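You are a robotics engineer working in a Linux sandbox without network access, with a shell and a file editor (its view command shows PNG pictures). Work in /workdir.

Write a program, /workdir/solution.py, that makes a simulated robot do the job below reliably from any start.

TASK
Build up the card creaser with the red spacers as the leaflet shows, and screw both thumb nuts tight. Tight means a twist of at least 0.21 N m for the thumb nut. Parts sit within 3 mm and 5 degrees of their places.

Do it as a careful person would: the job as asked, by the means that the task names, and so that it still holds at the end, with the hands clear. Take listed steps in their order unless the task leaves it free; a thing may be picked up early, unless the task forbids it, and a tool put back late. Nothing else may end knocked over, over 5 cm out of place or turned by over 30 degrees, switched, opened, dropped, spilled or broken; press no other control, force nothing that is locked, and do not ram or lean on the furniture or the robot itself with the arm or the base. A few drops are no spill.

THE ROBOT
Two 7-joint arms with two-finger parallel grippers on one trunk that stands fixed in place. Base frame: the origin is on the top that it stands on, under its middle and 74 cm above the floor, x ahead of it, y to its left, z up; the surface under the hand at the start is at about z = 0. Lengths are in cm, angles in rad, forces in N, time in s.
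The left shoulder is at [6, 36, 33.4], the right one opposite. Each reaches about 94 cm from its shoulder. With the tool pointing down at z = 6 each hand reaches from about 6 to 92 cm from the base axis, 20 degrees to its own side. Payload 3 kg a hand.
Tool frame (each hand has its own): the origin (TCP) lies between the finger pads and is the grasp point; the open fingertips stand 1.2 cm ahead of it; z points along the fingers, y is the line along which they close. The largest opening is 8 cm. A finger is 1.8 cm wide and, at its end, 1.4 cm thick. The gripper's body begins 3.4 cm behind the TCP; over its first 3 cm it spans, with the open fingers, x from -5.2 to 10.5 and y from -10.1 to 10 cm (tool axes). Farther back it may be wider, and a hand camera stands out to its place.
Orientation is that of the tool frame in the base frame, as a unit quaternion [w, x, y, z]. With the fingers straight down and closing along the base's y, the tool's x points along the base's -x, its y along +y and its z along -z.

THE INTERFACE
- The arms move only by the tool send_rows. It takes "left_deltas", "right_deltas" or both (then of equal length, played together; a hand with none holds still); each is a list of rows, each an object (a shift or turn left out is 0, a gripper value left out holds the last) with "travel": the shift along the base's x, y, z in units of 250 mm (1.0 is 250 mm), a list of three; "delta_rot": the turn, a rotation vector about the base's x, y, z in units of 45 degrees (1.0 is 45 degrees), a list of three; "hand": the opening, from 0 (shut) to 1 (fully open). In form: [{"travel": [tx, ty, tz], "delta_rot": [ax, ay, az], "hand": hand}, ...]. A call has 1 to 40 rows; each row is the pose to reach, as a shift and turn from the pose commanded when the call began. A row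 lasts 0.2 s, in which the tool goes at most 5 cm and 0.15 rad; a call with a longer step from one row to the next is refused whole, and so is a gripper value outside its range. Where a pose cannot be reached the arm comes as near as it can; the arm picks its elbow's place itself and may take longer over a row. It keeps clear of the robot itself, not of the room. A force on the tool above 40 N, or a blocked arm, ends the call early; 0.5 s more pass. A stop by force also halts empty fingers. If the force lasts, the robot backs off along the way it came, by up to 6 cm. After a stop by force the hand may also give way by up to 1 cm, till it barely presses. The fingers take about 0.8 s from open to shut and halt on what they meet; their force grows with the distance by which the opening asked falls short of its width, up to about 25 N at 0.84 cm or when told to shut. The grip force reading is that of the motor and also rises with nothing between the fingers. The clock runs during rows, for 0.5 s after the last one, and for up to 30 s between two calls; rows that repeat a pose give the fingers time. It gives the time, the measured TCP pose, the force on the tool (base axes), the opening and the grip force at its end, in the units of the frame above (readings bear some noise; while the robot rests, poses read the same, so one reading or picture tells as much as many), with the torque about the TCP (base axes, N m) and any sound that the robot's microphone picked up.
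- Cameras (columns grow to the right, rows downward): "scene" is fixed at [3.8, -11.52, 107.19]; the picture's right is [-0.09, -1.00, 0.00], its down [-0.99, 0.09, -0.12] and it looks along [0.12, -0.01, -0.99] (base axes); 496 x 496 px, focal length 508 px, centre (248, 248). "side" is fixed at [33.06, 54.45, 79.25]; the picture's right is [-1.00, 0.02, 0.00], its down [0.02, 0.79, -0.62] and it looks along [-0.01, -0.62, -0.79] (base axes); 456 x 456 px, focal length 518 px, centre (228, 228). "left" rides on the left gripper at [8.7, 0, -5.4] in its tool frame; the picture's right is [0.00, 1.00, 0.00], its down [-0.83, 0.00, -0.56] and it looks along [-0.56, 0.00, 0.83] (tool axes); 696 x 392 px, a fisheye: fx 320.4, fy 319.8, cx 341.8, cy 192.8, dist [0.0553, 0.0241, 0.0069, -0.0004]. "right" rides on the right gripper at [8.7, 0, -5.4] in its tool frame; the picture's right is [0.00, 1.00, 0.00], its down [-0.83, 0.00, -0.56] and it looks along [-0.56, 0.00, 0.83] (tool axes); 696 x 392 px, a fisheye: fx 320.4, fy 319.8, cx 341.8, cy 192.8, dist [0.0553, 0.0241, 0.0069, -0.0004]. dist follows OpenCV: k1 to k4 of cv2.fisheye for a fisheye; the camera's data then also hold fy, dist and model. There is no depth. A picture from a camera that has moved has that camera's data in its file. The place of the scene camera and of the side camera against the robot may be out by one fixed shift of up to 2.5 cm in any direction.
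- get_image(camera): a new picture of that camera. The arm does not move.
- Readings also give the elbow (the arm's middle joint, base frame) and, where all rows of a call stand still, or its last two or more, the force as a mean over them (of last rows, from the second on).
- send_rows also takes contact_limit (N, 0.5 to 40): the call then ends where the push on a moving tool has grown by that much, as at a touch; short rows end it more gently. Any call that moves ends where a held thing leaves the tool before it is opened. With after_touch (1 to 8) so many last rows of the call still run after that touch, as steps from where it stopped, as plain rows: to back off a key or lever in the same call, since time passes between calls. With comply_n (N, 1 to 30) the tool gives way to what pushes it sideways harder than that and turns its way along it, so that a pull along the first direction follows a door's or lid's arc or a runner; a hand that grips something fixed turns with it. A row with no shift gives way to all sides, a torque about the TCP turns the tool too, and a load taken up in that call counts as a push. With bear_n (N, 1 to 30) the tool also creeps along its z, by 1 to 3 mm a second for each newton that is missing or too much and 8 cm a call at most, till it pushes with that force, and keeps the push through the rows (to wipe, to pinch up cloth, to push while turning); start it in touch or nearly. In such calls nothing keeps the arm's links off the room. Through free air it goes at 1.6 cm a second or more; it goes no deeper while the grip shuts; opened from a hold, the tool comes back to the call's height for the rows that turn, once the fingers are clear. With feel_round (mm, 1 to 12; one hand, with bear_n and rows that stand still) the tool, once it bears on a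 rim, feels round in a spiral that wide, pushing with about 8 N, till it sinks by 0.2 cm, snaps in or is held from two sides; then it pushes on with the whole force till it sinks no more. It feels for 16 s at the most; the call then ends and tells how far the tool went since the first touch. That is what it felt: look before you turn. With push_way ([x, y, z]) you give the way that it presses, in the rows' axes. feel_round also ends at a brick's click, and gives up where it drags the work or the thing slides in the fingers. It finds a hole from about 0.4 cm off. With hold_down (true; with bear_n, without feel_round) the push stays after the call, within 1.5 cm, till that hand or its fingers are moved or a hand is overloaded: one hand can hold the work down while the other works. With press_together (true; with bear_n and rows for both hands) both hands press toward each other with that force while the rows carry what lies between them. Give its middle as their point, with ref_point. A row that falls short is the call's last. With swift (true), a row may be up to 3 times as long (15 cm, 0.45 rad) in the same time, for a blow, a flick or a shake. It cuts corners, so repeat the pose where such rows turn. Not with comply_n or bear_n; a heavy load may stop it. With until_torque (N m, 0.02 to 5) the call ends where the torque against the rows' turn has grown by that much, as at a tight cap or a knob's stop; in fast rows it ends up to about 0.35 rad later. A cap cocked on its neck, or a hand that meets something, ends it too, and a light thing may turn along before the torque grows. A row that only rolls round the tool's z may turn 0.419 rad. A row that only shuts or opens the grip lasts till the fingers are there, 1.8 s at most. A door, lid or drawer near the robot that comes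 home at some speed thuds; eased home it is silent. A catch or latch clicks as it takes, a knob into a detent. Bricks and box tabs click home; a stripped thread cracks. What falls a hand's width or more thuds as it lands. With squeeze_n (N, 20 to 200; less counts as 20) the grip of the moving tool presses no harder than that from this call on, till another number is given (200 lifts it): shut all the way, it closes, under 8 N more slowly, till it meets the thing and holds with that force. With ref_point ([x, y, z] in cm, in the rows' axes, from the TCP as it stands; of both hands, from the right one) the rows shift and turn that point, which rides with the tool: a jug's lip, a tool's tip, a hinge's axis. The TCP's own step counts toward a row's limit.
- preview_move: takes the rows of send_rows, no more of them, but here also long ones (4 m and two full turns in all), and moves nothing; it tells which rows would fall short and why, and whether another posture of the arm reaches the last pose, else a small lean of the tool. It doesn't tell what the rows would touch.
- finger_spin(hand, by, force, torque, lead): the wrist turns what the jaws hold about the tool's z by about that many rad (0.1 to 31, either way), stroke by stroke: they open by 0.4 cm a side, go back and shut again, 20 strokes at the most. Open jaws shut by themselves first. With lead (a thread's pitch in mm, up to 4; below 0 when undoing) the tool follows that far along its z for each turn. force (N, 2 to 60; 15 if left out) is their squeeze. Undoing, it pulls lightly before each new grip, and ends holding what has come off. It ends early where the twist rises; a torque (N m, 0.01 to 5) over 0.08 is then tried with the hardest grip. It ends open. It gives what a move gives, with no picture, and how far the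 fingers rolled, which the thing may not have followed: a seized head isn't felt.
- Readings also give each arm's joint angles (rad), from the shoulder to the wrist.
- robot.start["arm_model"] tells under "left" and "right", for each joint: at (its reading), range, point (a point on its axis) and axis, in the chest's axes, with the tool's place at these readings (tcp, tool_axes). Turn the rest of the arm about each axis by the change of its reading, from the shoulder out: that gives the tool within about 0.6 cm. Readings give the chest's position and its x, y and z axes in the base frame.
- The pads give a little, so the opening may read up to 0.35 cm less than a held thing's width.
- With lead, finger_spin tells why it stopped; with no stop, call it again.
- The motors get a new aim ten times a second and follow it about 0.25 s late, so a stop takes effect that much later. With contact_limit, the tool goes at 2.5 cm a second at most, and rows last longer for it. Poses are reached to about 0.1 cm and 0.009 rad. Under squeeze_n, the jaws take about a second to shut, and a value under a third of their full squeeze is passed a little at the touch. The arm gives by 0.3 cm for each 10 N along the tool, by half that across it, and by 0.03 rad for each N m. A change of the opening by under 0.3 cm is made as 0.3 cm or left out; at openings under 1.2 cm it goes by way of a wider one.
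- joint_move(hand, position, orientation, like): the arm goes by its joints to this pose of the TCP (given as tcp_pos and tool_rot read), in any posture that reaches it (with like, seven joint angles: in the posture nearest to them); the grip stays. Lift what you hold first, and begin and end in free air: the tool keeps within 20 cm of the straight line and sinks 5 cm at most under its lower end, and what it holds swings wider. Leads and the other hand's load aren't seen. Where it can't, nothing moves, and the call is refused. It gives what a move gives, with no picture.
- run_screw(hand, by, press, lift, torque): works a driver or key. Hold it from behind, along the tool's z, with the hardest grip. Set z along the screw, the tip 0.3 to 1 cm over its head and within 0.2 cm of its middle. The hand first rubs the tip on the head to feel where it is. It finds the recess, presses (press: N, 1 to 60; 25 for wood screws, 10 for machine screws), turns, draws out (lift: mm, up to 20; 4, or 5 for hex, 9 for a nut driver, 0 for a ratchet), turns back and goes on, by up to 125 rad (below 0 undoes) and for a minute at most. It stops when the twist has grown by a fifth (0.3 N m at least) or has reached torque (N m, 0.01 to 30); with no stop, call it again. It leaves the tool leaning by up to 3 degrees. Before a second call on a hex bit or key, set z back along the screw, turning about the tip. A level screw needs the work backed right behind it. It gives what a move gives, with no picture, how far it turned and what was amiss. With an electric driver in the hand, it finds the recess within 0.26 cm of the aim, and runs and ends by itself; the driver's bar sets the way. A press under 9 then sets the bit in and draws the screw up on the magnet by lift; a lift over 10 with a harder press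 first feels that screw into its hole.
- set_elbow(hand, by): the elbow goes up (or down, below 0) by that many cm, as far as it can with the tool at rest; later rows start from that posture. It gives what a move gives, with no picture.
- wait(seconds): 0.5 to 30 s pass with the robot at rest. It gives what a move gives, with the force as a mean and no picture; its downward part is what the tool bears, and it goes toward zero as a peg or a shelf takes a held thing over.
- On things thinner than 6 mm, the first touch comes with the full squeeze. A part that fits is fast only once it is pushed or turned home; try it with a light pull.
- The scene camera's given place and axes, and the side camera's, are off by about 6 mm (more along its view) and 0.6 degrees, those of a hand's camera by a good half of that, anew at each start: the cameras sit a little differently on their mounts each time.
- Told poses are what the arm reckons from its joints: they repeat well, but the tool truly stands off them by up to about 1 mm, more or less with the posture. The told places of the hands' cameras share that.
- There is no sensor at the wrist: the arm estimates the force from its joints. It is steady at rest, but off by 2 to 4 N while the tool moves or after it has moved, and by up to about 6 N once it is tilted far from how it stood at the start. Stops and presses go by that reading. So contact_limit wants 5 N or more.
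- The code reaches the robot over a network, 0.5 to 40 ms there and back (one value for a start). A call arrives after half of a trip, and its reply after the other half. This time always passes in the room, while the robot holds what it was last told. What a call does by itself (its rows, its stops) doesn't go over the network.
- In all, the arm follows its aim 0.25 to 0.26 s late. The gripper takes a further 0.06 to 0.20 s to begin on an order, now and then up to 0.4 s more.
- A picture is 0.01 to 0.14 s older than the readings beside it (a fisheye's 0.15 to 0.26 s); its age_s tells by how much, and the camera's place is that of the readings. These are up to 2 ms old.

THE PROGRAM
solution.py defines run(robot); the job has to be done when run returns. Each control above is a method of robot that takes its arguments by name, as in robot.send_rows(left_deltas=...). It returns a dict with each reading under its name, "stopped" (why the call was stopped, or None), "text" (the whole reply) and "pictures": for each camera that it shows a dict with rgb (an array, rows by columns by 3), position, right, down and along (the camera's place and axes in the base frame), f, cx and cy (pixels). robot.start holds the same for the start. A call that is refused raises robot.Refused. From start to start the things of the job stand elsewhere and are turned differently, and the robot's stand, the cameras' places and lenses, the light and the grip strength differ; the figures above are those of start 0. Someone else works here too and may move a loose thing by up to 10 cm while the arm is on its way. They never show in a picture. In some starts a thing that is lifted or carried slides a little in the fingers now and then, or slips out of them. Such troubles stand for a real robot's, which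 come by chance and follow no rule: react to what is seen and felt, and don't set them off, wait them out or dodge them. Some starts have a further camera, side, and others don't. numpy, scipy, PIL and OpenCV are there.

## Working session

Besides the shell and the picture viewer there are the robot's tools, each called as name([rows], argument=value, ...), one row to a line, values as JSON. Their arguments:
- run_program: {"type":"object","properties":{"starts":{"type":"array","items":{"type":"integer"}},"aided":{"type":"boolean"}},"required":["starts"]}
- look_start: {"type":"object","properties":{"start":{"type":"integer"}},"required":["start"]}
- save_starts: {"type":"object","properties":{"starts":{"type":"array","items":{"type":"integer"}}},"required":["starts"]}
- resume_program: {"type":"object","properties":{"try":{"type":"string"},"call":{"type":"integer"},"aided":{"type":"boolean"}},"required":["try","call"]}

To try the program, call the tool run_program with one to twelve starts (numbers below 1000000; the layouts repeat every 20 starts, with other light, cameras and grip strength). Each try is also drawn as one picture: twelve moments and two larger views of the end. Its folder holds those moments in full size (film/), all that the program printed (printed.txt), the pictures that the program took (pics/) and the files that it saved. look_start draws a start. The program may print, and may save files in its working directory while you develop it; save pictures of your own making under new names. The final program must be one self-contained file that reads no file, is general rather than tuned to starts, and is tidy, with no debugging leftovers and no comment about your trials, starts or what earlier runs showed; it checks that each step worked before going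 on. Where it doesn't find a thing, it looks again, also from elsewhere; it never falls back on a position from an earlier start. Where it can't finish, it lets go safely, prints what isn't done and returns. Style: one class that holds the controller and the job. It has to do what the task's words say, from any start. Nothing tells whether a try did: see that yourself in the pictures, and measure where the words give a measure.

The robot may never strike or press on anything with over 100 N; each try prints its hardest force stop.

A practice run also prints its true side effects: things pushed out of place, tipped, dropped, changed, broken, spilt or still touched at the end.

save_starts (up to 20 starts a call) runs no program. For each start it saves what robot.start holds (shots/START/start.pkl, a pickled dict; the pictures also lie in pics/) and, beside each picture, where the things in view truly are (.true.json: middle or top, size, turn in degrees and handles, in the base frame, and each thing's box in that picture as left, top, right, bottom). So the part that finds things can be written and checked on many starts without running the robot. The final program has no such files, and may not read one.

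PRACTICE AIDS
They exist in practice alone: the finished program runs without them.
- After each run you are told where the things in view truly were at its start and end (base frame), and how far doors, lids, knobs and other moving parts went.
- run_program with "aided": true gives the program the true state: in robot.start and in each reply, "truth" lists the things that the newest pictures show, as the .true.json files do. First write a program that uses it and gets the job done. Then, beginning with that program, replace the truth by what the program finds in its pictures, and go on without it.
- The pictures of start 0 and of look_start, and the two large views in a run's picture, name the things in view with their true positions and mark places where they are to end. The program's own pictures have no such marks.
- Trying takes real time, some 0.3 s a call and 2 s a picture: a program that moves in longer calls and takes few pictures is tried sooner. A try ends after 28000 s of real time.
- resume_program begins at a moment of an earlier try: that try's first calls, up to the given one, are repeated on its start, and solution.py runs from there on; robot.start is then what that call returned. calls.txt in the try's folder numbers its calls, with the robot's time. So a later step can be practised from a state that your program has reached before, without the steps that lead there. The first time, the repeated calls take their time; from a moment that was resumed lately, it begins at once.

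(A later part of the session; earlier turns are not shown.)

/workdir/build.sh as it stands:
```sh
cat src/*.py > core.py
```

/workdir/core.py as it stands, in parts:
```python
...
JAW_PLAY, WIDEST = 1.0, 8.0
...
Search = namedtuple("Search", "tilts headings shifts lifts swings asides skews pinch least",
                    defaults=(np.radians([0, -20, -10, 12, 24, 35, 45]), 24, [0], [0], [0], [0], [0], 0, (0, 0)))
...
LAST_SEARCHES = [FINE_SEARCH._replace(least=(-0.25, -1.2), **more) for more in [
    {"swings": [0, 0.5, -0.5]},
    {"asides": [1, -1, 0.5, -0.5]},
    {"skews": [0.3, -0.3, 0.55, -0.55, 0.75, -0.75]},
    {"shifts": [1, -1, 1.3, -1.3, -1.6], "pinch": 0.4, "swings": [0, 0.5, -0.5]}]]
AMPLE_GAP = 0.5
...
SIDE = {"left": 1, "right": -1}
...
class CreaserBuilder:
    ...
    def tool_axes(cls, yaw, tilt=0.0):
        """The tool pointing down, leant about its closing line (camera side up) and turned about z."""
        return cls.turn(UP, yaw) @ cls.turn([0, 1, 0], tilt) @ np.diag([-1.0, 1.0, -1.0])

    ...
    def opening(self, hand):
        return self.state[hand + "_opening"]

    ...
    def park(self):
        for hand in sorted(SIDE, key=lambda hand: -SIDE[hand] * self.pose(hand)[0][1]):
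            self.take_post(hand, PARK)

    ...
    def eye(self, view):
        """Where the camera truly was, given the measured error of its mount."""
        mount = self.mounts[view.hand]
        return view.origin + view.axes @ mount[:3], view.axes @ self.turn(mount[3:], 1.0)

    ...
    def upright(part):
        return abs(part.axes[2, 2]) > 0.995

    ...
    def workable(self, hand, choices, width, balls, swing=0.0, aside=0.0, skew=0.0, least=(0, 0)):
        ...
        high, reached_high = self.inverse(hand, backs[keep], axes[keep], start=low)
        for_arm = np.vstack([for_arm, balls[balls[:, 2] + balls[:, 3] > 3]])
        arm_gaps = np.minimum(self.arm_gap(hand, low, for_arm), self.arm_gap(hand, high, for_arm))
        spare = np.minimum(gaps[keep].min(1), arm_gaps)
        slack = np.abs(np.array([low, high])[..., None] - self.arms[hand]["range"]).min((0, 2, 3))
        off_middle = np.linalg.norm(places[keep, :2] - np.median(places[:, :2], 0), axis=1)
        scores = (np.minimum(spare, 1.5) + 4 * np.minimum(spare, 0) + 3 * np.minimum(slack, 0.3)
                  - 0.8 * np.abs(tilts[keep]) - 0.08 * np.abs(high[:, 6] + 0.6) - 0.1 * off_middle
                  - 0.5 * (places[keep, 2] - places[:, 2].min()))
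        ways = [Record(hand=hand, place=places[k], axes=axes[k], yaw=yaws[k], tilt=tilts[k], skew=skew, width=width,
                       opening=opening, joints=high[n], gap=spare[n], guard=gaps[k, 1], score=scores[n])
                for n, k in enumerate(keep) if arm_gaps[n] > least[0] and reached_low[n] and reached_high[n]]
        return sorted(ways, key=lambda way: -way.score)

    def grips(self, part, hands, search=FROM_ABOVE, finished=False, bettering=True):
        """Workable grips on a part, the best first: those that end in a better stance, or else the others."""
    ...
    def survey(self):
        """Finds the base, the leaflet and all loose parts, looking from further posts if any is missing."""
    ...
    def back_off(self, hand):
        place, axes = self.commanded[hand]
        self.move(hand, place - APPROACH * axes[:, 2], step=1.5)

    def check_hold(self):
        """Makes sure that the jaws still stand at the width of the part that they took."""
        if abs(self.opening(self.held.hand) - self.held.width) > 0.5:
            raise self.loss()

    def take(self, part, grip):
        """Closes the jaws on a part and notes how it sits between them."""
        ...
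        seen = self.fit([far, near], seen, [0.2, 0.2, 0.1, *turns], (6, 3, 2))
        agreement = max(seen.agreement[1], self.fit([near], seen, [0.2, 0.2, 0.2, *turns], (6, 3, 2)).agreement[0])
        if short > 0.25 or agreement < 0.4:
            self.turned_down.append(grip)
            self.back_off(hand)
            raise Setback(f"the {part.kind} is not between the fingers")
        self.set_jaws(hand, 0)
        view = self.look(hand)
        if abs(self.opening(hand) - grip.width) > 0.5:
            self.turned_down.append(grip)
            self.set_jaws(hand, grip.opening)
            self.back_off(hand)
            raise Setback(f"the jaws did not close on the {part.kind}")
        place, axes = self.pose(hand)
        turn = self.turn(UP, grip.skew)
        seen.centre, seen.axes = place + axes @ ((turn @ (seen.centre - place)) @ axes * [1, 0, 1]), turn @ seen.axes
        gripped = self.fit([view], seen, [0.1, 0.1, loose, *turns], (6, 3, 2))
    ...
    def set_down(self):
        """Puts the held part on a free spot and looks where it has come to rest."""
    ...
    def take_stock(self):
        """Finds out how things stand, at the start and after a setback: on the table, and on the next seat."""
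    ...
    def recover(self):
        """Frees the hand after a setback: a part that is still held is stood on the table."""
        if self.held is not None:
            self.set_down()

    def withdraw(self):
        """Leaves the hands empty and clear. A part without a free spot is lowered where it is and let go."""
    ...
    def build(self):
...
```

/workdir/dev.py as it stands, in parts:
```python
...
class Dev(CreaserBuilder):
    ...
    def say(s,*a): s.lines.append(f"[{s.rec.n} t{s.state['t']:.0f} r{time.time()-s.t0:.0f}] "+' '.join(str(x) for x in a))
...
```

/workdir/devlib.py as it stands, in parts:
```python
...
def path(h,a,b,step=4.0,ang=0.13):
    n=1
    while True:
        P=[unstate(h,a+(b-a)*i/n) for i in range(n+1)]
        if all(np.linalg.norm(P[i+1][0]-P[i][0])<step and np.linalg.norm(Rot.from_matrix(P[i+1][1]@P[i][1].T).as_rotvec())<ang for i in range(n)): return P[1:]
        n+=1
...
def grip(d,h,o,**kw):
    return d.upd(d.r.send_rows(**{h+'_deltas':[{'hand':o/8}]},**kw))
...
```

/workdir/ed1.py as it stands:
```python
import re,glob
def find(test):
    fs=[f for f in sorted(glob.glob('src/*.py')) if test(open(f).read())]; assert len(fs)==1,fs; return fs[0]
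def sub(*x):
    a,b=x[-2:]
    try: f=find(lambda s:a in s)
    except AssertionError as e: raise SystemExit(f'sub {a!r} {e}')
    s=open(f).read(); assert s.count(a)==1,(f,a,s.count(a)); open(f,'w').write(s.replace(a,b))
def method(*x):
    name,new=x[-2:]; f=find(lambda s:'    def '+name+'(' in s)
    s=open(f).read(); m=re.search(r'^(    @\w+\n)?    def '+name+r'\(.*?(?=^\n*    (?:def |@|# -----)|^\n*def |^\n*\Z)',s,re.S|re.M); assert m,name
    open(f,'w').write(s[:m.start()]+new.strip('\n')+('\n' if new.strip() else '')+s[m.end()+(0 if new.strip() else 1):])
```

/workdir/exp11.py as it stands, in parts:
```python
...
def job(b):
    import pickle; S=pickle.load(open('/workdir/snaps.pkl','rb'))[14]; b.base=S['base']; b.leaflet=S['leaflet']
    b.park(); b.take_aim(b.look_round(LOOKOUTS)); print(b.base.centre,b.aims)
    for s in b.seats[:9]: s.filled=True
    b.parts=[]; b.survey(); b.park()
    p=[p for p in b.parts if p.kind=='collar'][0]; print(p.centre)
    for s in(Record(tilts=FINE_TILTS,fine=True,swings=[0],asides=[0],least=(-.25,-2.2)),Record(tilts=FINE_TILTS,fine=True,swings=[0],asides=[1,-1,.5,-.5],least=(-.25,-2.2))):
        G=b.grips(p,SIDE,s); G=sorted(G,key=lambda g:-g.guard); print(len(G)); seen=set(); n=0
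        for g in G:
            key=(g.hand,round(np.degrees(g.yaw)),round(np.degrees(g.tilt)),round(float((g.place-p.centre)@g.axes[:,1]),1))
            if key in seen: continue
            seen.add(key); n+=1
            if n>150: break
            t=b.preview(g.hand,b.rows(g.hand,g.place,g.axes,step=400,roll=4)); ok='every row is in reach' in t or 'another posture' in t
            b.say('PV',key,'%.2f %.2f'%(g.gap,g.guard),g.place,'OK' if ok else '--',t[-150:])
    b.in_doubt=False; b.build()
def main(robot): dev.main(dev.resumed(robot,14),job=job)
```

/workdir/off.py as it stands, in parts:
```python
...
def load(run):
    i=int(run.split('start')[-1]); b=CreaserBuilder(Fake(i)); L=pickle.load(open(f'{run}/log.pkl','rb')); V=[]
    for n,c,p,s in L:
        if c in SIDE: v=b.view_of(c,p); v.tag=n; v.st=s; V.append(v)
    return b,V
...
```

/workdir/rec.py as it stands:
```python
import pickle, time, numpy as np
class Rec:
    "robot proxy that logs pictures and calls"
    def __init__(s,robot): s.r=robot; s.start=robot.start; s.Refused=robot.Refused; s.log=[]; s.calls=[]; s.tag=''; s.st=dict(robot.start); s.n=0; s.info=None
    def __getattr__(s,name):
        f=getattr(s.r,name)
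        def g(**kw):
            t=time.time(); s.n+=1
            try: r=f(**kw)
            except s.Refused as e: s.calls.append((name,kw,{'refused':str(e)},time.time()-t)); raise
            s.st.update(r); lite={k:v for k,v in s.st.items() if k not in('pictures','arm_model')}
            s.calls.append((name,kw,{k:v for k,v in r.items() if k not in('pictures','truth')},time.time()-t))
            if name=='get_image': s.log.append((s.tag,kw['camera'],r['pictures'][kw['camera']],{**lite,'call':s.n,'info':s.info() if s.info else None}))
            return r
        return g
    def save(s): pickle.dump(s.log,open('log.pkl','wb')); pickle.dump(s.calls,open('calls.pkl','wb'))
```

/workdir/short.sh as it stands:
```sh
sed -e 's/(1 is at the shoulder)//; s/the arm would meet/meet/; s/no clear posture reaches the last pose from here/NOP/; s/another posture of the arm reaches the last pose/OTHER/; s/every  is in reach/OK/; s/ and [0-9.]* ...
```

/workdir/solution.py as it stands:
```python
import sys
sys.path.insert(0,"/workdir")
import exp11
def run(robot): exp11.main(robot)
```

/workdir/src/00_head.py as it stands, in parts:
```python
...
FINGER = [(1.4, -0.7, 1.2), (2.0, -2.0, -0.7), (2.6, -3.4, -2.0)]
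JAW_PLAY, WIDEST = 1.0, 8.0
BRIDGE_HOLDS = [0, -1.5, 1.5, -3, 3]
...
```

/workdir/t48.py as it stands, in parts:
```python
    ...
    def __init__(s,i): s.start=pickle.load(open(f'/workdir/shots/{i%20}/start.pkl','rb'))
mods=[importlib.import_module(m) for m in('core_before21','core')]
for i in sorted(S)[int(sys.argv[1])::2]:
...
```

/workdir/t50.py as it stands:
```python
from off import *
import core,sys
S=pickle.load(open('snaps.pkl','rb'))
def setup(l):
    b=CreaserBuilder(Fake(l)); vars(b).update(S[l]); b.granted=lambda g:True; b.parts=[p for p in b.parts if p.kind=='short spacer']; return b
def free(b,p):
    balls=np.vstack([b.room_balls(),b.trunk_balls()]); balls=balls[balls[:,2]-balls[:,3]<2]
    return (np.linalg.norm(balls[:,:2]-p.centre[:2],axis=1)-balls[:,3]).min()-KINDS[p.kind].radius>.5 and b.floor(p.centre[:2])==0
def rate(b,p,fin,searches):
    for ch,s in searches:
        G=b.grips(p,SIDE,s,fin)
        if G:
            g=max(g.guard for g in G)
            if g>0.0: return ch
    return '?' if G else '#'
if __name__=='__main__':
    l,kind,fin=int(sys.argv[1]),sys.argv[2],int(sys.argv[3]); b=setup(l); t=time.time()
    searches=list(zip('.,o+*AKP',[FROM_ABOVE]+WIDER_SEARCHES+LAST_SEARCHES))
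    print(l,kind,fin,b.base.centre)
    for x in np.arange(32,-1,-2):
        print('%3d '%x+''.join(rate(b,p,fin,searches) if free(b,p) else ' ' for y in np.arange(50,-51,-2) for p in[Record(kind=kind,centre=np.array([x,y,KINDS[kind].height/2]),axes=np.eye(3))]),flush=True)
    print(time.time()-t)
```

```bash
cd /workdir; export OMP_NUM_THREADS=1; cat > t53.py <<'E'
from t50 import *
b=setup(14)
def best(p,s):
    out=b.grips(p,SIDE,s._replace(least=(-.25,-2)),True)
    return [(h[0],int(np.degrees(g.yaw)),int(np.degrees(g.tilt)),((g.place-p.centre)@b.tool_axes(g.yaw))[:2].round(1).tolist(),round(float(g.gap),1),round(float(g.guard),1)) for h in SIDE for g in sorted([g for g in out if g.hand==h],key=lambda g:-g.guard)[:1]]
P=LAST_SEARCHES[3]._replace(swings=[0])
for xy in[(15,-26.7),(14,-26),(12,-26),(16,-32),(16,30),(12,26),(4,-24),(0,-24)][int(sys.argv[1])::2]:
    p=Record(kind='collar',centre=np.array([*xy,.6]),axes=np.eye(3))
    print(xy,'%.1f'%min(np.hypot(xy[0]-6,abs(xy[1])-36),np.hypot(*xy)))
    for n,s in[('aside',LAST_SEARCHES[1]),('pinch',P),('both',P._replace(asides=[1,-1,.5,-.5]))]: print('   ',n,best(p,s),flush=True)
E
(python t53.py 0 > o1.txt 2>&1 & python t53.py 1 > o2.txt 2>&1; wait); cat o1.txt o2.txt
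```

```text
(15, -26.7) 12.9
    aside [('l', 262, -18, [0.0, 1.1], -1.0, -1.0)]
    pinch [('l', 262, -18, [1.3, 0.0], -0.3, -0.3), ('r', 337, 48, [-1.0, -0.0], -2.0, -2.0)]
    both [('l', 262, -14, [1.3, 1.0], -0.3, -0.3)]
(12, -26) 11.7
    aside [('l', 262, -21, [0.5, 2.1], -1.0, -1.0)]
    pinch [('l', 254, -18, [1.3, -0.0], -1.1, -1.1), ('r', 105, 48, [-1.0, -0.0], -1.3, -1.3)]
    both [('l', 262, -18, [1.3, 2.1], -0.4, -0.4)]
(16, 30) 11.7
    aside [('l', 307, 51, [-0.5, 2.1], 0.4, 0.4), ('r', 0, 48, [-0.7, -2.1], -1.7, -1.7)]
    pinch [('l', 330, 48, [-1.0, -0.0], 0.1, 0.1)]
    both [('l', 299, 48, [-1.0, 2.1], 0.7, 0.7), ('r', 0, 48, [-1.0, -2.1], -1.5, -1.5)]
(4, -24) 12.2
    aside [('l', 254, -21, [0.4, 1.1], -1.6, -1.6), ('r', 67, 51, [-0.5, -1.0], -0.6, -0.6)]
    pinch [('l', 247, -18, [1.3, -0.0], -0.9, -0.9), ('r', 67, 45, [-1.0, -0.0], -0.4, -0.4)]
    both [('l', 247, -18, [1.3, -1.1], -0.8, -0.8), ('r', 67, 45, [-1.0, 1.0], -0.1, 0.0)]
(14, -26) 12.8
    aside [('l', 262, -18, [-0.0, 2.1], -0.5, -0.5)]
    pinch [('l', 262, -18, [1.3, 0.0], -0.2, -0.2)]
    both [('l', 262, -14, [1.3, 2.1], 0.2, 0.2)]
(16, -32) 10.8
    aside [('r', 0, 48, [-0.7, 2.1], -0.8, -0.8)]
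    pinch [('r', 14, 48, [-1.0, -0.0], -0.9, -0.9)]
    both [('r', 0, 48, [-1.0, 2.1], -0.3, -0.3)]
(12, 26) 11.7
    aside [('l', 277, 48, [-0.7, 2.1], 0.3, 0.3), ('r', 97, -21, [0.5, -2.1], -1.0, -1.0)]
    pinch [('l', 299, 48, [-1.0, 0.0], 0.1, 0.1), ('r', 119, -18, [1.3, -0.0], -0.7, -0.7)]
    both [('l', 330, 48, [-1.0, -2.1], 0.2, 0.7), ('r', 97, -18, [1.3, -2.1], -0.4, -0.4)]
(0, -24) 13.4
    aside [('r', 74, 45, [-0.7, -2.1], -1.9, -1.9)]
    pinch []
    both []
```

```bash
cd /workdir; export OMP_NUM_THREADS=1; cat > ed25.py <<'E'
from ed1 import *
sub('''{"shifts": [1, -1, 1.3, -1.3, -1.6], "pinch": 0.4, "swings": [0, 0.5, -0.5]}''','''{"shifts": [1.15, -1.15, -1.5], "pinch": 0.55, "asides": [0, 1, -1, 0.5, -0.5]}''')
E
python ed25.py; sh build.sh
cat > exp12.py <<'E'
import sys; sys.path.insert(0,'/workdir')
import dev,numpy as np
from core import *
def S(t,sh=0,a=0,k=0): return Search(tilts=np.radians([t]),shifts=[sh],asides=[a],skews=[k],pinch=.55 if sh else 0,least=(0.2,.6))
TESTS=[[('collar',-18,-1.5,0,0),('collar',-18,-1.5,1,0),('collar',48,1.15,0,0),('collar',48,1.15,-1,0),('collar',-18,0,1,0),('collar',48,0,1,0),('collar',-14,-1.15,.5,0),('collar',-14,-1.5,.5,0),('roller',24,0,1,0),('wheel',0,0,1,0)],
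 [('nut',-18,-1.5,0,0),('nut',-21,-1.5,1,0),('nut',48,1.15,0,0),('nut',48,1.15,-1,0),('nut',48,0,1,0),('spacer',-21,0,1,0),('spacer',60,0,1,0),('spacer',60,1.15,0,0),('spacer',-21,-1.5,0,0)],
 [('bridge',0,0,0,.3),('bridge',0,0,0,-.55),('bridge',0,0,0,.75),('bridge',45,0,0,.3),('bridge',45,0,0,-.55),('bridge',45,0,0,.75),('bridge',-18,0,0,.55),('bridge',0,0,1,0),('bridge',45,0,-1,0),('bridge',24,0,0,-.75)]]
def job(b):
    b.take_stock(); n={5:0,9:1,4:2,12:2}[b.layout]
    for i,(kind,*m) in enumerate(TESTS[n]):
        try:
            b.recover()
            if b.in_doubt: b.park(); b.survey(); b.in_doubt=False
            b.turned_down=[]
            ways=[(p,g) for p in b.parts if p.kind==kind and b.upright(p) for g in b.grips(p,SIDE,S(*m)) if kind!='bridge' or b.layout==4 or abs((g.place-p.centre)@p.axes[:,0])>2.5]
            if not ways: print(kind,m,'no grip'); continue
            p,g=max(ways,key=lambda w:w[1].score); b.say('TEST',kind,m); along=(g.place-p.centre)@p.axes[:,0]
            b.take(p,g); o=b.opening(g.hand); b.back_off(g.hand); b.set_down(); print(kind,m,'ok',o,round(along,1))
        except Setback as e: print(kind,m,'FAIL',e,b.opening('left'),b.opening('right'))
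    b.withdraw()
def main(robot):
    import pickle
    lay=[i for i in(5,9,4,12) if np.allclose(pickle.load(open(f'/workdir/shots/{i}/start.pkl','rb'))['right_tcp_pos'],robot.start['right_tcp_pos'],atol=.5)][0]
    dev.Dev.layout=lay; dev.main(robot,job=job)
E
printf 'import sys\nsys.path.insert(0,"/workdir")\nimport exp12\ndef run(robot): exp12.main(robot)\n' > solution.py
```

```text
(no output)
```

run_program(starts=[5,9,4,12])

```text
start 5: the program ran to its end; ended at 555 s after 361 calls; force stops 0; side effects: none; picture: runs/039_start5/film.png
truly, at the start (base frame, cm): steel collar middle [29.7, 8.5, 0.6], turned -47.0 degrees; creasing wheel middle [11.3, 5.5, 0.8], turned 179.0 degrees; long spacer middle [38.8, 28.8, 2.4], turned 48.0 degrees; creasing wheel middle [32.1, 31.4, 0.8], turned 177.0 degrees; steel collar middle [32.8, 3.1, 0.6], turned 173.0 degrees; steel collar middle [23.8, -20.5, 0.6], turned -41.0 degrees; rubber roller middle [32.3, -29.3, 0.8], turned -72.0 degrees; long spacer middle [22.2, -29.2, 2.4], turned 98.0 degrees; rubber roller middle [47.4, -32.4, 0.8], turned 121.0 degrees; steel collar middle [30.5, -5.3, 0.6], turned -132.0 degrees; shaft bridge middle [33.2, -16.5, 0.5], turned -75.0 degrees; thumb nut middle [41.9, -2.0, 0.9], turned -176.0 degrees; thumb nut middle [15.0, -19.7, 0.9], turned 105.0 degrees; creaser leaflet middle [57.2, 1.2, 13.3], turned -87.0 degrees
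truly, at the end (base frame, cm): steel collar middle [35.5, 10.7, 0.6], turned -161.0 degrees; creasing wheel middle [11.3, 5.5, 0.8], turned 179.0 degrees; long spacer middle [38.8, 28.8, 2.4], turned 48.0 degrees; creasing wheel middle [31.4, 23.1, 0.8], turned -93.0 degrees; steel collar middle [36.8, 2.3, 0.6], turned -37.0 degrees; steel collar middle [23.8, -20.5, 0.6], turned -41.0 degrees; rubber roller middle [32.3, -29.3, 0.8], turned -72.0 degrees; long spacer middle [22.2, -29.2, 2.4], turned 98.0 degrees; rubber roller middle [48.1, -29.1, 0.8], turned 121.0 degrees; steel collar middle [30.5, -5.3, 0.6], turned -132.0 degrees; shaft bridge middle [33.2, -16.5, 0.5], turned -75.0 degrees; thumb nut middle [41.9, -2.0, 0.9], turned -176.0 degrees; thumb nut middle [15.0, -19.7, 0.9], turned 105.0 degrees
collar [-18, -1.5, 0, 0] ok 2.33 0.0
collar [-18, -1.5, 1, 0] FAIL the jaws did not close on the collar 7.96 8.0
collar [48, 1.15, 0, 0] ok 2.58 0.3
collar [48, 1.15, -1, 0] ok 2.59 -2.3
collar [-18, 0, 1, 0] ok 2.68 -0.0
collar [48, 0, 1, 0] ok 2.64 -0.0
collar [-14, -1.15, 0.5, 0] ok 2.59 -1.0
collar [-14, -1.5, 0.5, 0] FAIL the jaws did not close on the collar 5.87 3.79
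roller [24, 0, 1, 0] FAIL the roller slipped out of the fingers 5.87 6.61
wheel [0, 0, 1, 0] ok 5.54 0.0
real 477 s

start 9: the program ran to its end; ended at 486 s after 357 calls; force stops 0; side effects: none; picture: runs/039_start9/film.png
truly, at the start (base frame, cm): steel collar middle [29.9, -17.4, 0.6], turned -40.0 degrees; creasing wheel middle [19.9, 17.5, 0.8], turned -87.0 degrees; long spacer middle [20.9, 9.7, 2.4], turned -143.0 degrees; creasing wheel middle [45.8, 32.0, 0.8], turned -175.0 degrees; steel collar middle [32.6, 10.4, 0.6], turned -128.0 degrees; steel collar middle [35.0, -9.1, 0.6], turned 79.0 degrees; rubber roller middle [37.1, -31.5, 0.8], turned 13.0 degrees; long spacer middle [49.6, -32.9, 2.4], turned -20.0 degrees; rubber roller middle [13.2, -16.4, 0.8], turned 96.0 degrees; steel collar middle [14.3, 2.6, 0.6], turned 81.0 degrees; shaft bridge middle [40.4, 21.1, 0.5], turned -135.0 degrees; thumb nut middle [21.5, -28.5, 0.9], turned 68.0 degrees; thumb nut middle [40.9, -18.2, 0.9], turned 103.0 degrees; creaser leaflet middle [57.0, -5.6, 13.3], turned -92.0 degrees
truly, at the end (base frame, cm): steel collar middle [29.9, -17.4, 0.6], turned -40.0 degrees; creasing wheel middle [19.9, 17.5, 0.8], turned -87.0 degrees; long spacer middle [41.4, 11.0, 2.4], turned 30.0 degrees; creasing wheel middle [45.8, 32.0, 0.8], turned -175.0 degrees; steel collar middle [32.6, 10.4, 0.6], turned -128.0 degrees; steel collar middle [35.0, -9.1, 0.6], turned 79.0 degrees; rubber roller middle [37.1, -31.5, 0.8], turned 13.0 degrees; long spacer middle [45.3, -46.8, 2.4], turned -135.0 degrees; rubber roller middle [13.2, -16.4, 0.8], turned 96.0 degrees; steel collar middle [35.5, 3.0, 0.6], turned 126.0 degrees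; shaft bridge middle [40.4, 21.1, 0.5], turned -135.0 degrees; thumb nut middle [45.5, -39.0, 0.9], turned -45.0 degrees; thumb nut middle [39.4, -18.9, 0.9], turned 75.0 degrees
nut [-18, -1.5, 0, 0] ok 2.51 -1.1
nut [-21, -1.5, 1, 0] FAIL the jaws did not close on the nut 7.98 3.81
nut [48, 1.15, 0, 0] ok 2.64 0.8
nut [48, 1.15, -1, 0] ok 2.63 2.4
nut [48, 0, 1, 0] ok 2.66 1.0
spacer [-21, 0, 1, 0] ok 2.48 -2.2
spacer [60, 0, 1, 0] ok 2.48 2.2
spacer [60, 1.15, 0, 0] ok 2.48 0.3
spacer [-21, -1.5, 0, 0] ok 2.24 1.1
real 397 s

start 4: the program ran to its end; ended at 414 s after 324 calls; force stops 0; side effects: none; picture: runs/039_start4/film.png
truly, at the start (base frame, cm): steel collar middle [29.0, -31.4, 0.6], turned 141.0 degrees; creasing wheel middle [35.0, -0.3, 0.8], turned 175.0 degrees; long spacer middle [23.6, 12.2, 2.4], turned -92.0 degrees; creasing wheel middle [23.2, 27.0, 0.8], turned -29.0 degrees; steel collar middle [46.4, 20.1, 0.6], turned -54.0 degrees; steel collar middle [29.5, -25.1, 0.6], turned -76.0 degrees; rubber roller middle [7.4, -19.3, 0.8], turned -79.0 degrees; long spacer middle [33.4, -43.1, 2.4], turned 23.0 degrees; rubber roller middle [17.3, -28.8, 0.8], turned -8.0 degrees; steel collar middle [14.0, -4.8, 0.6], turned 123.0 degrees; shaft bridge middle [48.6, -40.2, 0.5], turned -44.0 degrees; thumb nut middle [40.0, -25.3, 0.9], turned -5.0 degrees; thumb nut middle [32.2, 9.0, 0.9], turned 46.0 degrees; creaser leaflet middle [57.4, -10.8, 13.3], turned -89.0 degrees; short spacer middle [25.0, -45.0, 1.6], turned -90.0 degrees
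truly, at the end (base frame, cm): steel collar middle [29.0, -31.4, 0.6], turned 141.0 degrees; creasing wheel middle [35.0, -0.3, 0.8], turned 175.0 degrees; long spacer middle [23.6, 12.2, 2.4], turned -92.0 degrees; creasing wheel middle [23.2, 27.0, 0.8], turned -29.0 degrees; steel collar middle [46.4, 20.1, 0.6], turned -54.0 degrees; steel collar middle [29.5, -25.1, 0.6], turned -76.0 degrees; rubber roller middle [7.4, -19.3, 0.8], turned -79.0 degrees; long spacer middle [33.4, -43.1, 2.4], turned 23.0 degrees; rubber roller middle [37.5, -13.1, 0.8], turned -90.0 degrees; steel collar middle [14.0, -4.8, 0.6], turned 123.0 degrees; shaft bridge middle [45.5, 31.0, 0.5], turned 90.0 degrees; thumb nut middle [40.0, -25.3, 0.9], turned -5.0 degrees; thumb nut middle [32.2, 9.0, 0.9], turned 46.0 degrees
bridge [0, 0, 0, 0.3] no grip
bridge [0, 0, 0, -0.55] ok 2.94 0.0
bridge [0, 0, 0, 0.75] FAIL the bridge slipped out of the fingers 8.01 3.99
bridge [45, 0, 0, 0.3] ok 2.97 3.0
bridge [45, 0, 0, -0.55] ok 2.97 -0.0
bridge [45, 0, 0, 0.75] ok 2.94 0.0
bridge [-18, 0, 0, 0.55] ok 2.94 -0.0
bridge [0, 0, 1, 0] ok 2.94 -0.0
bridge [45, 0, -1, 0] ok 2.97 -3.0
bridge [24, 0, 0, -0.75] ok 2.94 0.0
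real 334 s

start 12: the program ran to its end; ended at 393 s after 308 calls; force stops 0; side effects: none; picture: runs/039_start12/film.png
truly, at the start (base frame, cm): steel collar middle [20.4, 13.6, 0.6], turned -108.0 degrees; creasing wheel middle [45.2, 28.6, 0.8], turned 157.0 degrees; long spacer middle [34.1, 37.7, 2.4], turned -20.0 degrees; creasing wheel middle [28.5, 17.9, 0.8], turned 143.0 degrees; steel collar middle [39.8, 8.3, 0.6], turned 57.0 degrees; steel collar middle [19.3, -38.4, 0.6], turned 30.0 degrees; rubber roller middle [31.4, -16.3, 0.8], turned -139.0 degrees; long spacer middle [31.1, -26.8, 2.4], turned -49.0 degrees; rubber roller middle [20.6, -22.7, 0.8], turned 123.0 degrees; steel collar middle [31.5, -4.6, 0.6], turned 155.0 degrees; shaft bridge middle [40.5, -0.6, 0.5], turned -76.0 degrees; thumb nut middle [11.9, 3.1, 0.9], turned -150.0 degrees; thumb nut middle [16.7, -11.1, 0.9], turned 98.0 degrees; creaser leaflet middle [58.7, -2.5, 13.3], turned -90.0 degrees; short spacer middle [25.0, 29.0, 1.6], turned -90.0 degrees
truly, at the end (base frame, cm): steel collar middle [20.4, 13.6, 0.6], turned -108.0 degrees; creasing wheel middle [45.2, 28.6, 0.8], turned 157.0 degrees; long spacer middle [34.1, 37.7, 2.4], turned -20.0 degrees; creasing wheel middle [28.5, 17.9, 0.8], turned 143.0 degrees; steel collar middle [39.8, 8.3, 0.6], turned 57.0 degrees; steel collar middle [19.3, -38.4, 0.6], turned 30.0 degrees; rubber roller middle [31.4, -16.3, 0.8], turned -139.0 degrees; long spacer middle [31.1, -26.8, 2.4], turned -49.0 degrees; rubber roller middle [20.6, -22.7, 0.8], turned 123.0 degrees; steel collar middle [31.5, -4.6, 0.6], turned 155.0 degrees; shaft bridge middle [43.5, 42.2, 0.5],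 turned 149.0 degrees; thumb nut middle [11.9, 3.1, 0.9], turned -150.0 degrees; thumb nut middle [16.7, -11.1, 0.9], turned 98.0 degrees
bridge [0, 0, 0, 0.3] ok 2.97 3.0
bridge [0, 0, 0, -0.55] ok 2.97 3.0
bridge [0, 0, 0, 0.75] ok 2.94 3.0
bridge [45, 0, 0, 0.3] ok 2.94 3.0
bridge [45, 0, 0, -0.55] ok 2.99 -3.0
bridge [45, 0, 0, 0.75] ok 2.92 -3.0
bridge [-18, 0, 0, 0.55] ok 2.94 -3.0
bridge [0, 0, 1, 0] ok 2.97 -3.0
bridge [45, 0, -1, 0] ok 2.97 3.0
bridge [24, 0, 0, -0.75] FAIL the bridge is not where it was put 4.0 8.0
real 323 s
```

```bash
cd /workdir; grep -A14 "TEST roller" runs/039_start5/trace.txt | cut -c1-220; echo; grep -A14 "TEST bridge \[0, 0, 0, 0.75" runs/039_start4/trace.txt | cut -c1-220; echo; grep -A14 "TEST bridge \[24" runs/039_start12/trace.txt | cut -c1-220
```

```text
[297 t421 r387] TEST roller [24, 0, 1, 0]
[297 t421 r387] PICK roller [ 47.35 -32.49   0.8 ] right [75. 24.] gap 3.5 guard inf up 1.0
[304 t461 r402]     seek take 68 [ 47.34 -32.43   0.8 ] d [-0.09  0.65  0.  ] rot [0. 0. 0.] [0.81] 0.81
[308 t466 r405]     fit take [68, 69] [ 47.37 -32.45   0.77] d [ 0.25 -0.19 -0.32] rot [0. 0. 0.] [0.77 0.67]
[308 t466 r405]     fit take [69] [ 47.37 -32.45   0.77] d [ 0.03 -0.05  0.01] rot [0. 0. 0.] [0.65]
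[311 t469 r409]     fit take [70] [ 46.71 -32.22   0.77] d [0.2  0.39 0.  ] rot [0. 0. 0.] [0.56]
[311 t469 r409]   held [-0.35 -0.    0.78] open 5.35
[335 t503 r448] SURVEY [23.45 -3.02  0.7 ] {'r0': [0.1, -0.3, 0.5], 'r1': [0.1, 0.1, -0.0], 'l0': [0.1, 0.5, 0.5], 'l1': [0.0, 0.1, 0.3]} missing set() nut14.9,-19.7/0.98 nut41.8,-2.1/0.96 sho24.9,-35.1/0.94 sho25.0,29.0
[335 t503 r448] TEST wheel [0, 0, 1, 0]
[335 t503 r448] PICK wheel [32.1 31.4  0.8] right [0. 0.] gap 0.6 guard 4.9 up 1.0
[342 t530 r459]     seek take 77 [32.05 31.4   0.8 ] d [-0.57  0.04  0.  ] rot [0. 0. 0.] [0.81] 0.81
[346 t535 r462]     fit take [77, 78] [32.08 31.37  0.76] d [ 0.37 -0.36 -0.41] rot [0. 0. 0.] [0.71 0.83]
[346 t535 r462]     fit take [78] [32.11 31.35  0.75] d [ 0.22 -0.17 -0.09] rot [0. 0. 0.] [0.87]
[349 t538 r465]     fit take [79] [32.11 32.07  0.76] d [ 0.23 -0.15  0.  ] rot [0. 0. 0.] [0.82]
[349 t538 r465]   held [-0.06 -0.01  0.56] open 5.54

[111 t150 r119] TEST bridge [0, 0, 0, 0.75]
[111 t150 r119] PICK bridge [35.59 18.96  0.5 ] right [121.   0.] gap 2.5 guard 18.3 up 1.0
[115 t154 r122]     seek take 26 [35.59 19.    0.5 ] d [0.   0.39 0.  ] rot [-0. -0.  0.] [0.97] 0.97
[119 t159 r125]     fit take [26, 27] [35.56 18.99  0.43] d [-0.32 -0.07 -0.68] rot [ 0.  0. -0.] [0.97 0.96]
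[119 t159 r125]     fit take [27] [35.56 18.98  0.43] d [-0.02 -0.1  -0.01] rot [-0. -0.  0.] [0.95]
[122 t162 r128]     fit take [28] [35.93 18.96  0.43] d [ 3.36 -0.49  0.  ] rot [-0.   0.  -0.4] [0.92]
[122 t162 r128]   held [ 0.14 -0.02  0.93] open 2.94
[125 t165 r131]     fit inspect_hold [29] [35.71 19.    7.27] d [-0.   -0.41  1.41] rot [ 0.  -0.8  0. ] [0.68]
[125 t165 r131]     seek inspect_hold 29 [35.83 18.98  7.36] d [ 1.23 -0.52  0.49] rot [ 0.  -0.3 -0. ] [0.89] 0.89
[152 t203 r166] SURVEY [ 23.51 -13.01   0.7 ] {'l0': [0.1, 0.6, 1.0], 'l1': [0.1, -0.1, 0.1]} missing set() nut32.2,9.0/0.98 sho25.0,19.0/0.98 spa23.7,12.2/0.95 nut40.0,-25.3/0.98 spa33.5,-43.1/0.95 rol37.5,-13.1/0.93 sh
[152 t203 r166] TEST bridge [45, 0, 0, 0.3]
[152 t203 r166] PICK bridge [35.38 18.86  0.5 ] left [301.  45.] gap 1.0 guard inf up 1.0
[159 t218 r176]     seek take 36 [35.42 18.9   0.5 ] d [0.31 0.42 0.  ] rot [ 0.  0. -0.] [0.97] 0.97
[163 t223 r179]     fit take [36, 37] [35.42 18.9   0.48] d [ 0.02 -0.02 -0.23] rot [ 0.  0. -0.] [0.96 0.54]
[163 t223 r179]     fit take [37] [35.42 18.9   0.45] d [ 0.05 -0.06 -0.29] rot [ 0.  0. -0.] [0.57]

[283 t361 r301] TEST bridge [24, 0, 0, -0.75]
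[283 t361 r301] PICK bridge [45.27 41.    0.5 ] left [59. 24.] gap 4.9 guard inf up 1.0
[289 t368 r305]     seek take 65 [45.25 41.02  0.5 ] d [-0.22  0.19  0.  ] rot [-0.  -0.  -0.1] [0.89] 0.89
[293 t373 r308]     fit take [65, 66] [45.25 41.03  0.46] d [-0.01  0.08 -0.36] rot [-0. -0. -0.] [0.9  0.66]
[293 t373 r308]     fit take [66] [45.23 41.04  0.49] d [-0.16  0.13  0.24] rot [0. 0. 0.] [0.71]
[296 t376 r310]     fit take [67] [43.85 42.95  0.46] d [-0.18  1.57  0.  ] rot [-0.  0. -1.] [0.29]
[296 t376 r310]   held [2.24 0.08 2.32] open 2.92
[299 t379 r313]     fit inspect_hold [68] [46.67 43.71  6.97] d [ 0.    0.44 -1.99] rot [-0.  -2.7  0. ] [0.26]
[299 t379 r313]     seek inspect_hold 68 [46.79 43.73  6.82] d [-1.69  0.3  -1.06] rot [-0.  -0.7 -0. ] [0.36] 0.36
[306 t388 r321]     seek set_down 69 [43.88 42.1   0.5 ] d [-19.     0.32   0.  ] rot [ 0.  -0.   0.3] [0.41] 0.41
```

```bash
cd /workdir; export OMP_NUM_THREADS=1; cat > ed26.py <<'E'
from ed1 import *
sub('''{"shifts": [1.15, -1.15, -1.5], "pinch": 0.55,''','''{"shifts": [1.15, -1.15, -1.3], "pinch": 0.5,''')
E
python ed26.py; sh build.sh; python - <<'E'
s=open('exp11.py').read()
a=s.index("    for s in(Record("); b=s.index(":\n        G=")
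s=s[:a]+"    for s in [LAST_SEARCHES[3]]"+s[b:]
s=s.replace("b.in_doubt=False; b.build()","b.in_doubt=False; b.setbacks=8; b.build()")
open('exp11.py','w').write(s)
E
printf 'import sys\nsys.path.insert(0,"/workdir")\nimport exp11\ndef run(robot): exp11.main(robot)\n' > solution.py
```

```text
(no output)
```

resume_program(try="036_start154", call=453)

```text
start 154: the program ran to its end; ended at 1366 s after 362 calls; force stops 0; side effects: none; picture: runs/040_start154/film.png
truly, at the start (base frame, cm): steel collar middle [21.3, -26.9, 0.6], turned 158.0 degrees; creasing wheel middle [24.3, 4.5, 0.8], turned -173.0 degrees; long spacer middle [43.0, 11.3, 2.4], turned 13.0 degrees; creasing wheel middle [31.2, 27.9, 0.8], turned -84.0 degrees; steel collar middle [33.8, -37.0, 0.6], turned 173.0 degrees; steel collar middle [12.2, -21.1, 0.6], turned 70.0 degrees; rubber roller middle [24.2, -34.9, 0.8], turned 44.0 degrees; long spacer middle [35.9, -29.6, 2.4], turned -125.0 degrees; rubber roller middle [36.2, -6.6, 0.8], turned 119.0 degrees; steel collar middle [4.6, -15.5, 0.6], turned -50.0 degrees; shaft bridge middle [33.8, -45.0, 0.5], turned -133.0 degrees; thumb nut middle [29.6, 15.0, 0.9], turned 92.0 degrees; thumb nut middle [11.7, -5.2, 0.9], turned -159.0 degrees; creaser leaflet middle [57.8, -13.7, 13.3], turned -92.0 degrees; short spacer middle [25.0, -45.0, 1.6], turned -90.0 degrees
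truly, at the end (base frame, cm): steel collar middle [23.5, -15.9, 11.2], turned -30.0 degrees; creasing wheel middle [23.5, -10.2, 3.4], turned -173.0 degrees; long spacer middle [23.5, -15.9, 6.6], turned -1.0 degrees; creasing wheel middle [23.5, -10.1, 9.8], turned -130.0 degrees; rubber roller middle [23.5, -15.9, 9.8], turned 29.0 degrees; long spacer middle [23.5, -10.2, 6.6], turned -109.0 degrees; rubber roller middle [23.5, -15.8, 3.4], turned 136.0 degrees; steel collar middle [23.5, -10.1, 11.2], turned 73.0 degrees; shaft bridge middle [23.5, -13.0, 12.4], turned -90.0 degrees; thumb nut middle [23.5, -10.2, 13.8], turned -28.0 degrees; thumb nut middle [23.5, -15.9, 13.8], turned 7.0 degrees
[ 23.48 -12.97   0.7 ] {('left', 0): array([0.02, 0.01, 0.02]), ('left', 1): array([0.01, 0.01, 0.04])}
[ 14.99 -26.72   0.6 ]
36
[362] The creaser is built and both nuts are tight.
real 537 s
```

```bash
cd /workdir; cut -c1-260 runs/040_start154/trace.txt | sed 's/would fall short//; s/no clear posture reaches the last pose from here/NC/; s/rad about the base axes//' | head -60
```

```text
[76 t725 r74] SURVEY [ 23.48 -12.97   0.7 ] {'l0': [0.2, 0.1, 0.2], 'l1': [0.1, 0.1, 0.4]} missing set() sho25.0,-45.0/0.93 nut11.6,-5.2/0.95 bri33.9,-45.0/1.00 nut29.5,15.0/0.95 sho24.9,19.0/0.90 col15.0,-26.7/0.88
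[79 t732 r80] PV ('left', 262, -14, 1.1) -0.33 -0.33 [ 16.2  -25.57   1.53] OK every row is in reach
[80 t732 r80] PV ('left', 262, -18, 0.0) -0.33 -0.33 [ 15.16 -25.43   1.57] -- .4 cm and 0.017 rad; NC; it does with the tool turned by [0.035, 0.244, -0.087] )
[81 t732 r81] PV ('left', 255, -14, 0.0) -0.40 -0.40 [ 15.33 -25.46   1.53] --  0.9 cm and 0.017 rad; NC; it does with the tool turned by [0.07, 0.244, -0.07] )
[82 t732 r81] PV ('left', 262, -21, -1.1) -0.44 -0.44 [ 14.12 -25.29   1.59] -- .9 cm and 0.017 rad; NC; it does with the tool turned by [0.035, 0.244, -0.087] )
[83 t732 r82] PV ('left', 255, -21, -2.1) -0.51 -0.51 [ 13.3  -24.92   1.59] -- .0 cm and 0.017 rad; NC; it does with the tool turned by [-0.227, -0.122, 0.07] )
[84 t732 r82] PV ('left', 262, -10, 1.1) -0.61 -0.61 [ 16.2  -25.57   1.49] -- .4 cm and 0.017 rad; NC; it does with the tool turned by [0.035, 0.262, -0.052] )
[85 t732 r83] PV ('left', 262, -14, 0.0) -0.62 -0.62 [ 15.16 -25.43   1.53] -- 0.9 cm and 0.017 rad; NC; it does with the tool turned by [0.035, 0.244, -0.07] )
[86 t732 r83] PV ('left', 262, -18, -1.1) -0.70 -0.70 [ 14.12 -25.29   1.57] --  1.2 cm and 0.017 rad; NC; it does with the tool turned by [-0.262, 0.035, 0.0] )
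[87 t732 r84] PV ('left', 247, -14, -2.1) -0.71 -0.71 [ 13.55 -24.71   1.53] --  1.3 cm and 0.035 rad; NC; it does with the tool turned by [-0.244, 0.105, 0.0] )
[88 t732 r84] PV ('left', 270, -14, 2.1) -0.71 -0.71 [ 17.09 -25.42   1.53] -- y 0.5 cm and 0.017 rad; NC; it does with the tool turned by [0.0, 0.262, -0.07] )
[89 t732 r85] PV ('left', 255, -18, -2.1) -0.80 -0.80 [ 13.3  -24.92   1.57] -- y 1.3 cm and 0.035 rad; NC; it does with the tool turned by [-0.244, 0.07, 0.0] )
[90 t732 r85] PV ('left', 270, -21, 1.0) -0.82 -0.82 [ 16.04 -25.42   1.59] OK every row is in reach
[91 t732 r85] PV ('left', 255, -14, -1.1) -0.83 -0.83 [ 14.31 -25.19   1.53] -- y 1.5 cm and 0.035 rad; NC; it does with the tool turned by [-0.244, 0.07, 0.0] )
[92 t732 r86] PV ('left', 262, -21, -2.1) -0.92 -0.92 [ 13.08 -25.16   1.59] --  1.5 cm and 0.035 rad; NC; it does with the tool turned by [-0.262, 0.035, 0.0] )
[93 t732 r86] PV ('left', 270, -10, 2.1) -0.95 -0.95 [ 17.09 -25.42   1.49] --  0.9 cm and 0.017 rad; NC; it does with the tool turned by [0.0, 0.262, -0.052] )
[94 t732 r87] PV ('left', 270, -18, 1.0) -1.01 -1.01 [ 16.04 -25.42   1.57] OK every row is in reach
[95 t732 r87] PV ('left', 262, -14, -1.1) -1.02 -1.02 [ 14.12 -25.29   1.53] --  1.6 cm and 0.035 rad; NC; it does with the tool turned by [-0.262, 0.035, 0.0] )
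[96 t732 r88] PV ('left', 255, -14, -2.1) -1.16 -1.16 [ 13.3  -24.92   1.53] -- y 1.8 cm and 0.035 rad; NC; it does with the tool turned by [-0.244, 0.07, 0.0] )
[97 t732 r88] PV ('left', 262, -18, -2.1) -1.19 -1.19 [ 13.08 -25.16   1.57] --  1.8 cm and 0.035 rad; NC; it does with the tool turned by [-0.262, 0.035, 0.0] )
[109 t732 r100] PICK collar [ 14.99 -26.72   0.6 ] left [262. -14.] gap -0.3 guard -0.3 up 1.0
[116 t748 r106]     seek take 22 [ 15.03 -26.73   0.6 ] d [ 0.37 -0.11  0.  ] rot [0. 0. 0.] [0.69] 0.69
[120 t753 r110]     fit take [22, 23] [ 15.04 -26.75   0.58] d [ 0.15 -0.16 -0.18] rot [0. 0. 0.] [0.7  0.95]
[120 t753 r110]     fit take [23] [ 15.06 -26.71   0.59] d [0.15 0.34 0.11] rot [0. 0. 0.] [0.94]
[123 t755 r112]     fit take [24] [ 16.03 -27.22   0.58] d [-0.3  -3.38  0.  ] rot [0. 0. 0.] [0.78]
[123 t755 r112]   held [-1.26  0.01  1.27] open 2.34
[126 t758 r115]     fit inspect_hold [25] [ 16.29 -25.36   7.43] d [-0.   -0.28 -0.23] rot [-0.   0.5 -0. ] [0.67]
[137 t776 r130]     seek set_down 26 [ 35.39 -18.77   0.6 ] d [ 2.19 -0.27  0.  ] rot [-0. -0. -0.] [0.76] 0.76
[137 t776 r130]   SETDOWN [ 35.39 -18.77   0.6 ] up 1.0
[137 t776 r130] PICK collar [ 35.39 -18.77   0.6 ] left [300.   0.] gap 1.6 guard 13.5 up 1.0
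[141 t783 r135]     seek take 27 [ 35.32 -18.67   0.6 ] d [-0.67  1.02  0.  ] rot [0. 0. 0.] [0.86] 0.86
[145 t789 r138]     fit take [27, 28] [ 35.34 -18.67   0.59] d [ 0.14 -0.06 -0.06] rot [0. 0. 0.] [0.88 0.91]
[145 t789 r138]     fit take [28] [ 35.36 -18.69   0.58] d [ 0.17 -0.22 -0.18] rot [0. 0. 0.] [0.9]
[148 t791 r140]     fit take [29] [ 35.33 -18.67   0.59] d [-0.09 -0.04  0.  ] rot [0. 0. 0.] [0.84]
[148 t791 r140]   held [ 0.02 -0.    0.79] open 2.74
[154 t797 r146]     fit inspect_hold [30] [ 23.47 -15.79  16.27] d [-0.   -0.13 -0.55] rot [-0.   0.2 -0. ] [0.68]
[156 t804 r152]   ON collar (1,) [ 23.53 -15.79  12.01] err [ 0.28  0.43 -0.12]
[164 t813 r158]   SEAT collar ([0.3, -0.2, -0.5], [0.58, 0.6], 0.59)
[164 t813 r158] PICK bridge [ 33.92 -44.98   0.5 ] right [48. 35.] gap 5.1 guard 11.2 up 1.0
[171 t822 r164]     seek take 33 [ 33.85 -45.04   0.5 ] d [-0.68 -0.59  0.  ] rot [ 0.   0.  -0.2] [0.84] 0.84
[175 t828 r169]     fit take [33, 34] [ 33.86 -45.05   0.48] d [ 0.08 -0.12 -0.22] rot [ 0.  0. -0.] [0.86 0.63]
[175 t828 r169]     fit take [34] [ 33.86 -45.06   0.49] d [ 0.03 -0.12  0.16] rot [ 0.  0. -0.] [0.7]
[178 t830 r171]     fit take [35] [ 33.87 -45.06   0.48] d [ 0.27 -0.34  0.  ] rot [0. 0. 0.] [0.52]
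[178 t830 r171]   held [-0.6  -0.02  1.02] open 2.94
[181 t832 r173]     fit inspect_hold [36] [ 36.47 -42.1    6.22] d [ 0.    0.01 -0.2 ] rot [-0.  1.  0.] [0.59]
[191 t846 r182]     seek set_down 37 [37.4  -2.94  0.5 ] d [0.68 0.46 0.  ] rot [ 0. -0. -0.] [0.76] 0.76
[191 t846 r182]   SETDOWN [37.4  -2.94  0.5 ] up 1.0
[191 t846 r182] PICK bridge [37.4  -2.94  0.5 ] left [300.   0.] gap 2.2 guard inf up 1.0
[198 t857 r189]     seek take 38 [37.35 -2.94  0.5 ] d [-0.54  0.01  0.  ] rot [ 0.  -0.   0.1] [0.87] 0.87
[202 t862 r192]     fit take [38, 39] [37.4  -2.95  0.43] d [ 0.48 -0.16 -0.72] rot [ 0. -0.  0.] [0.81 0.88]
[202 t862 r192]     fit take [39] [37.41 -2.95  0.43] d [ 0.14  0.   -0.02] rot [-0.  0. -0.] [0.93]
[205 t864 r194]     fit take [40] [37.42 -2.93  0.43] d [0.11 0.16 0.  ] rot [-0.   0.  -0.1] [0.88]
[205 t864 r194]   held [-0.05  0.01  0.92] open 2.97
[210 t869 r199]     fit inspect_hold [41] [ 23.49 -12.99  16.18] d [ 0.   -0.13 -0.37] rot [-0. -0. -0.] [0.92]
[212 t875 r202]   ON bridge (0, 1) [ 23.51 -12.94  13.25] err [ 0.25 -0.28  0.02]
[220 t883 r208]   SEAT bridge ([0.2, -0.2, 0.6], [0.77, 0.79], 0.78)
[220 t883 r211] PICK nut [29.48 15.    0.9 ] right [105.   0.] gap 2.1 guard 14.6 up 1.0
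[227 t897 r219]     seek take 44 [29.66 15.03  0.9 ] d [1.79 0.28 0.  ] rot [0. 0. 0.] [0.84] 0.84
[231 t902 r222]     fit take [44, 45] [29.66 15.05  0.87] d [-0.01  0.21 -0.32] rot [0. 0. 0.] [0.85 0.7 ]
[231 t902 r222]     fit take [45] [29.66 15.07  0.86] d [-0.    0.19 -0.11] rot [0. 0. 0.] [0.71]
```

```bash
cd /workdir; export OMP_NUM_THREADS=1; cat > ed27.py <<'E'
from ed1 import *
sub("JAW_PLAY, WIDEST = 1.0, 8.0","# How much wider than a part the jaws open, how wide at most, and how far off its width they may read when shut.\nJAW_PLAY, WIDEST, WIDTH_SLACK = 1.0, 8.0, 0.65")
sub("abs(self.opening(hand) - grip.width) > 0.5","abs(self.opening(hand) - grip.width) > WIDTH_SLACK")
sub("abs(self.opening(self.held.hand) - self.held.width) > 0.5","abs(self.opening(self.held.hand) - self.held.width) > WIDTH_SLACK")
sub("- 0.5 * (places[keep, 2] - places[:, 2].min()))","- 0.5 * (places[keep, 2] - places[:, 2].min()) - 0.5 * abs(aside) - abs(skew))")
E
python ed27.py; sh build.sh; sed -i "s/'core_before21','core'/'final1','core'/" t48.py; (python t48.py 0 > o1.txt 2>&1 & python t48.py 1 > o2.txt 2>&1; wait); cat o1.txt o2.txt; cat t43.py
```

```text
[0, 1, 2, 5, 6, 7, 8, 9, 10, 11, 13, 14, 15, 17, 18, 19]
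0 -3.0 miny -46 [] 5
2 -3.0 miny -42 [] 7
6 -3.0 miny -44 [] 3
8 -13.0 miny -45 [] 5
10 7.0 miny -25 [] 6
13 7.0 miny -30 [('collar', array([ 17.3, -30.1]), 'none', 'r22/48/0.0')] 9
15 -3.0 miny -35 [] 6
18 -13.0 miny -45 [] 6
[0, 1, 2, 5, 6, 7, 8, 9, 10, 11, 13, 14, 15, 17, 18, 19]
1 7.0 miny -29 [] 7
5 -3.0 miny -35 [] 4
7 -3.0 miny -44 [] 5
9 -3.0 miny -35 [] 2
11 -3.0 miny -35 [] 6
14 -13.0 miny -45 [] 8
17 -3.0 miny -47 [] 5
19 7.0 miny -35 [] 7
from off import *
R=sorted(pickle.load(open('o0.pkl','rb'))+pickle.load(open('o1.pkl','rb')),key=lambda r:r[:2]); out=[]
for n,k,pool,dt in R:
    b,V,T=surv(n)
    for t in T:
        if t['kind']!=k or t['c'][2]>5 or min(np.linalg.norm((t['c']-b.shaft(s))[:2]) for s in(0,1))<1: continue
        if not(5<t['tl']<85 or (t['tl']<=5 and t['c'][2]-b.floor(t['c'])>KINDS[k].height/2+.3)): continue
        N=[q for q in pool if np.linalg.norm(q.centre-t['c'])<2]
        out.append((round(max([q.rank for q in N if q.how[1]]+[0])-max([q.rank for q in N if not q.how[1]]+[0]),2).item(),k,t['tl']))
print(sorted(out))
```

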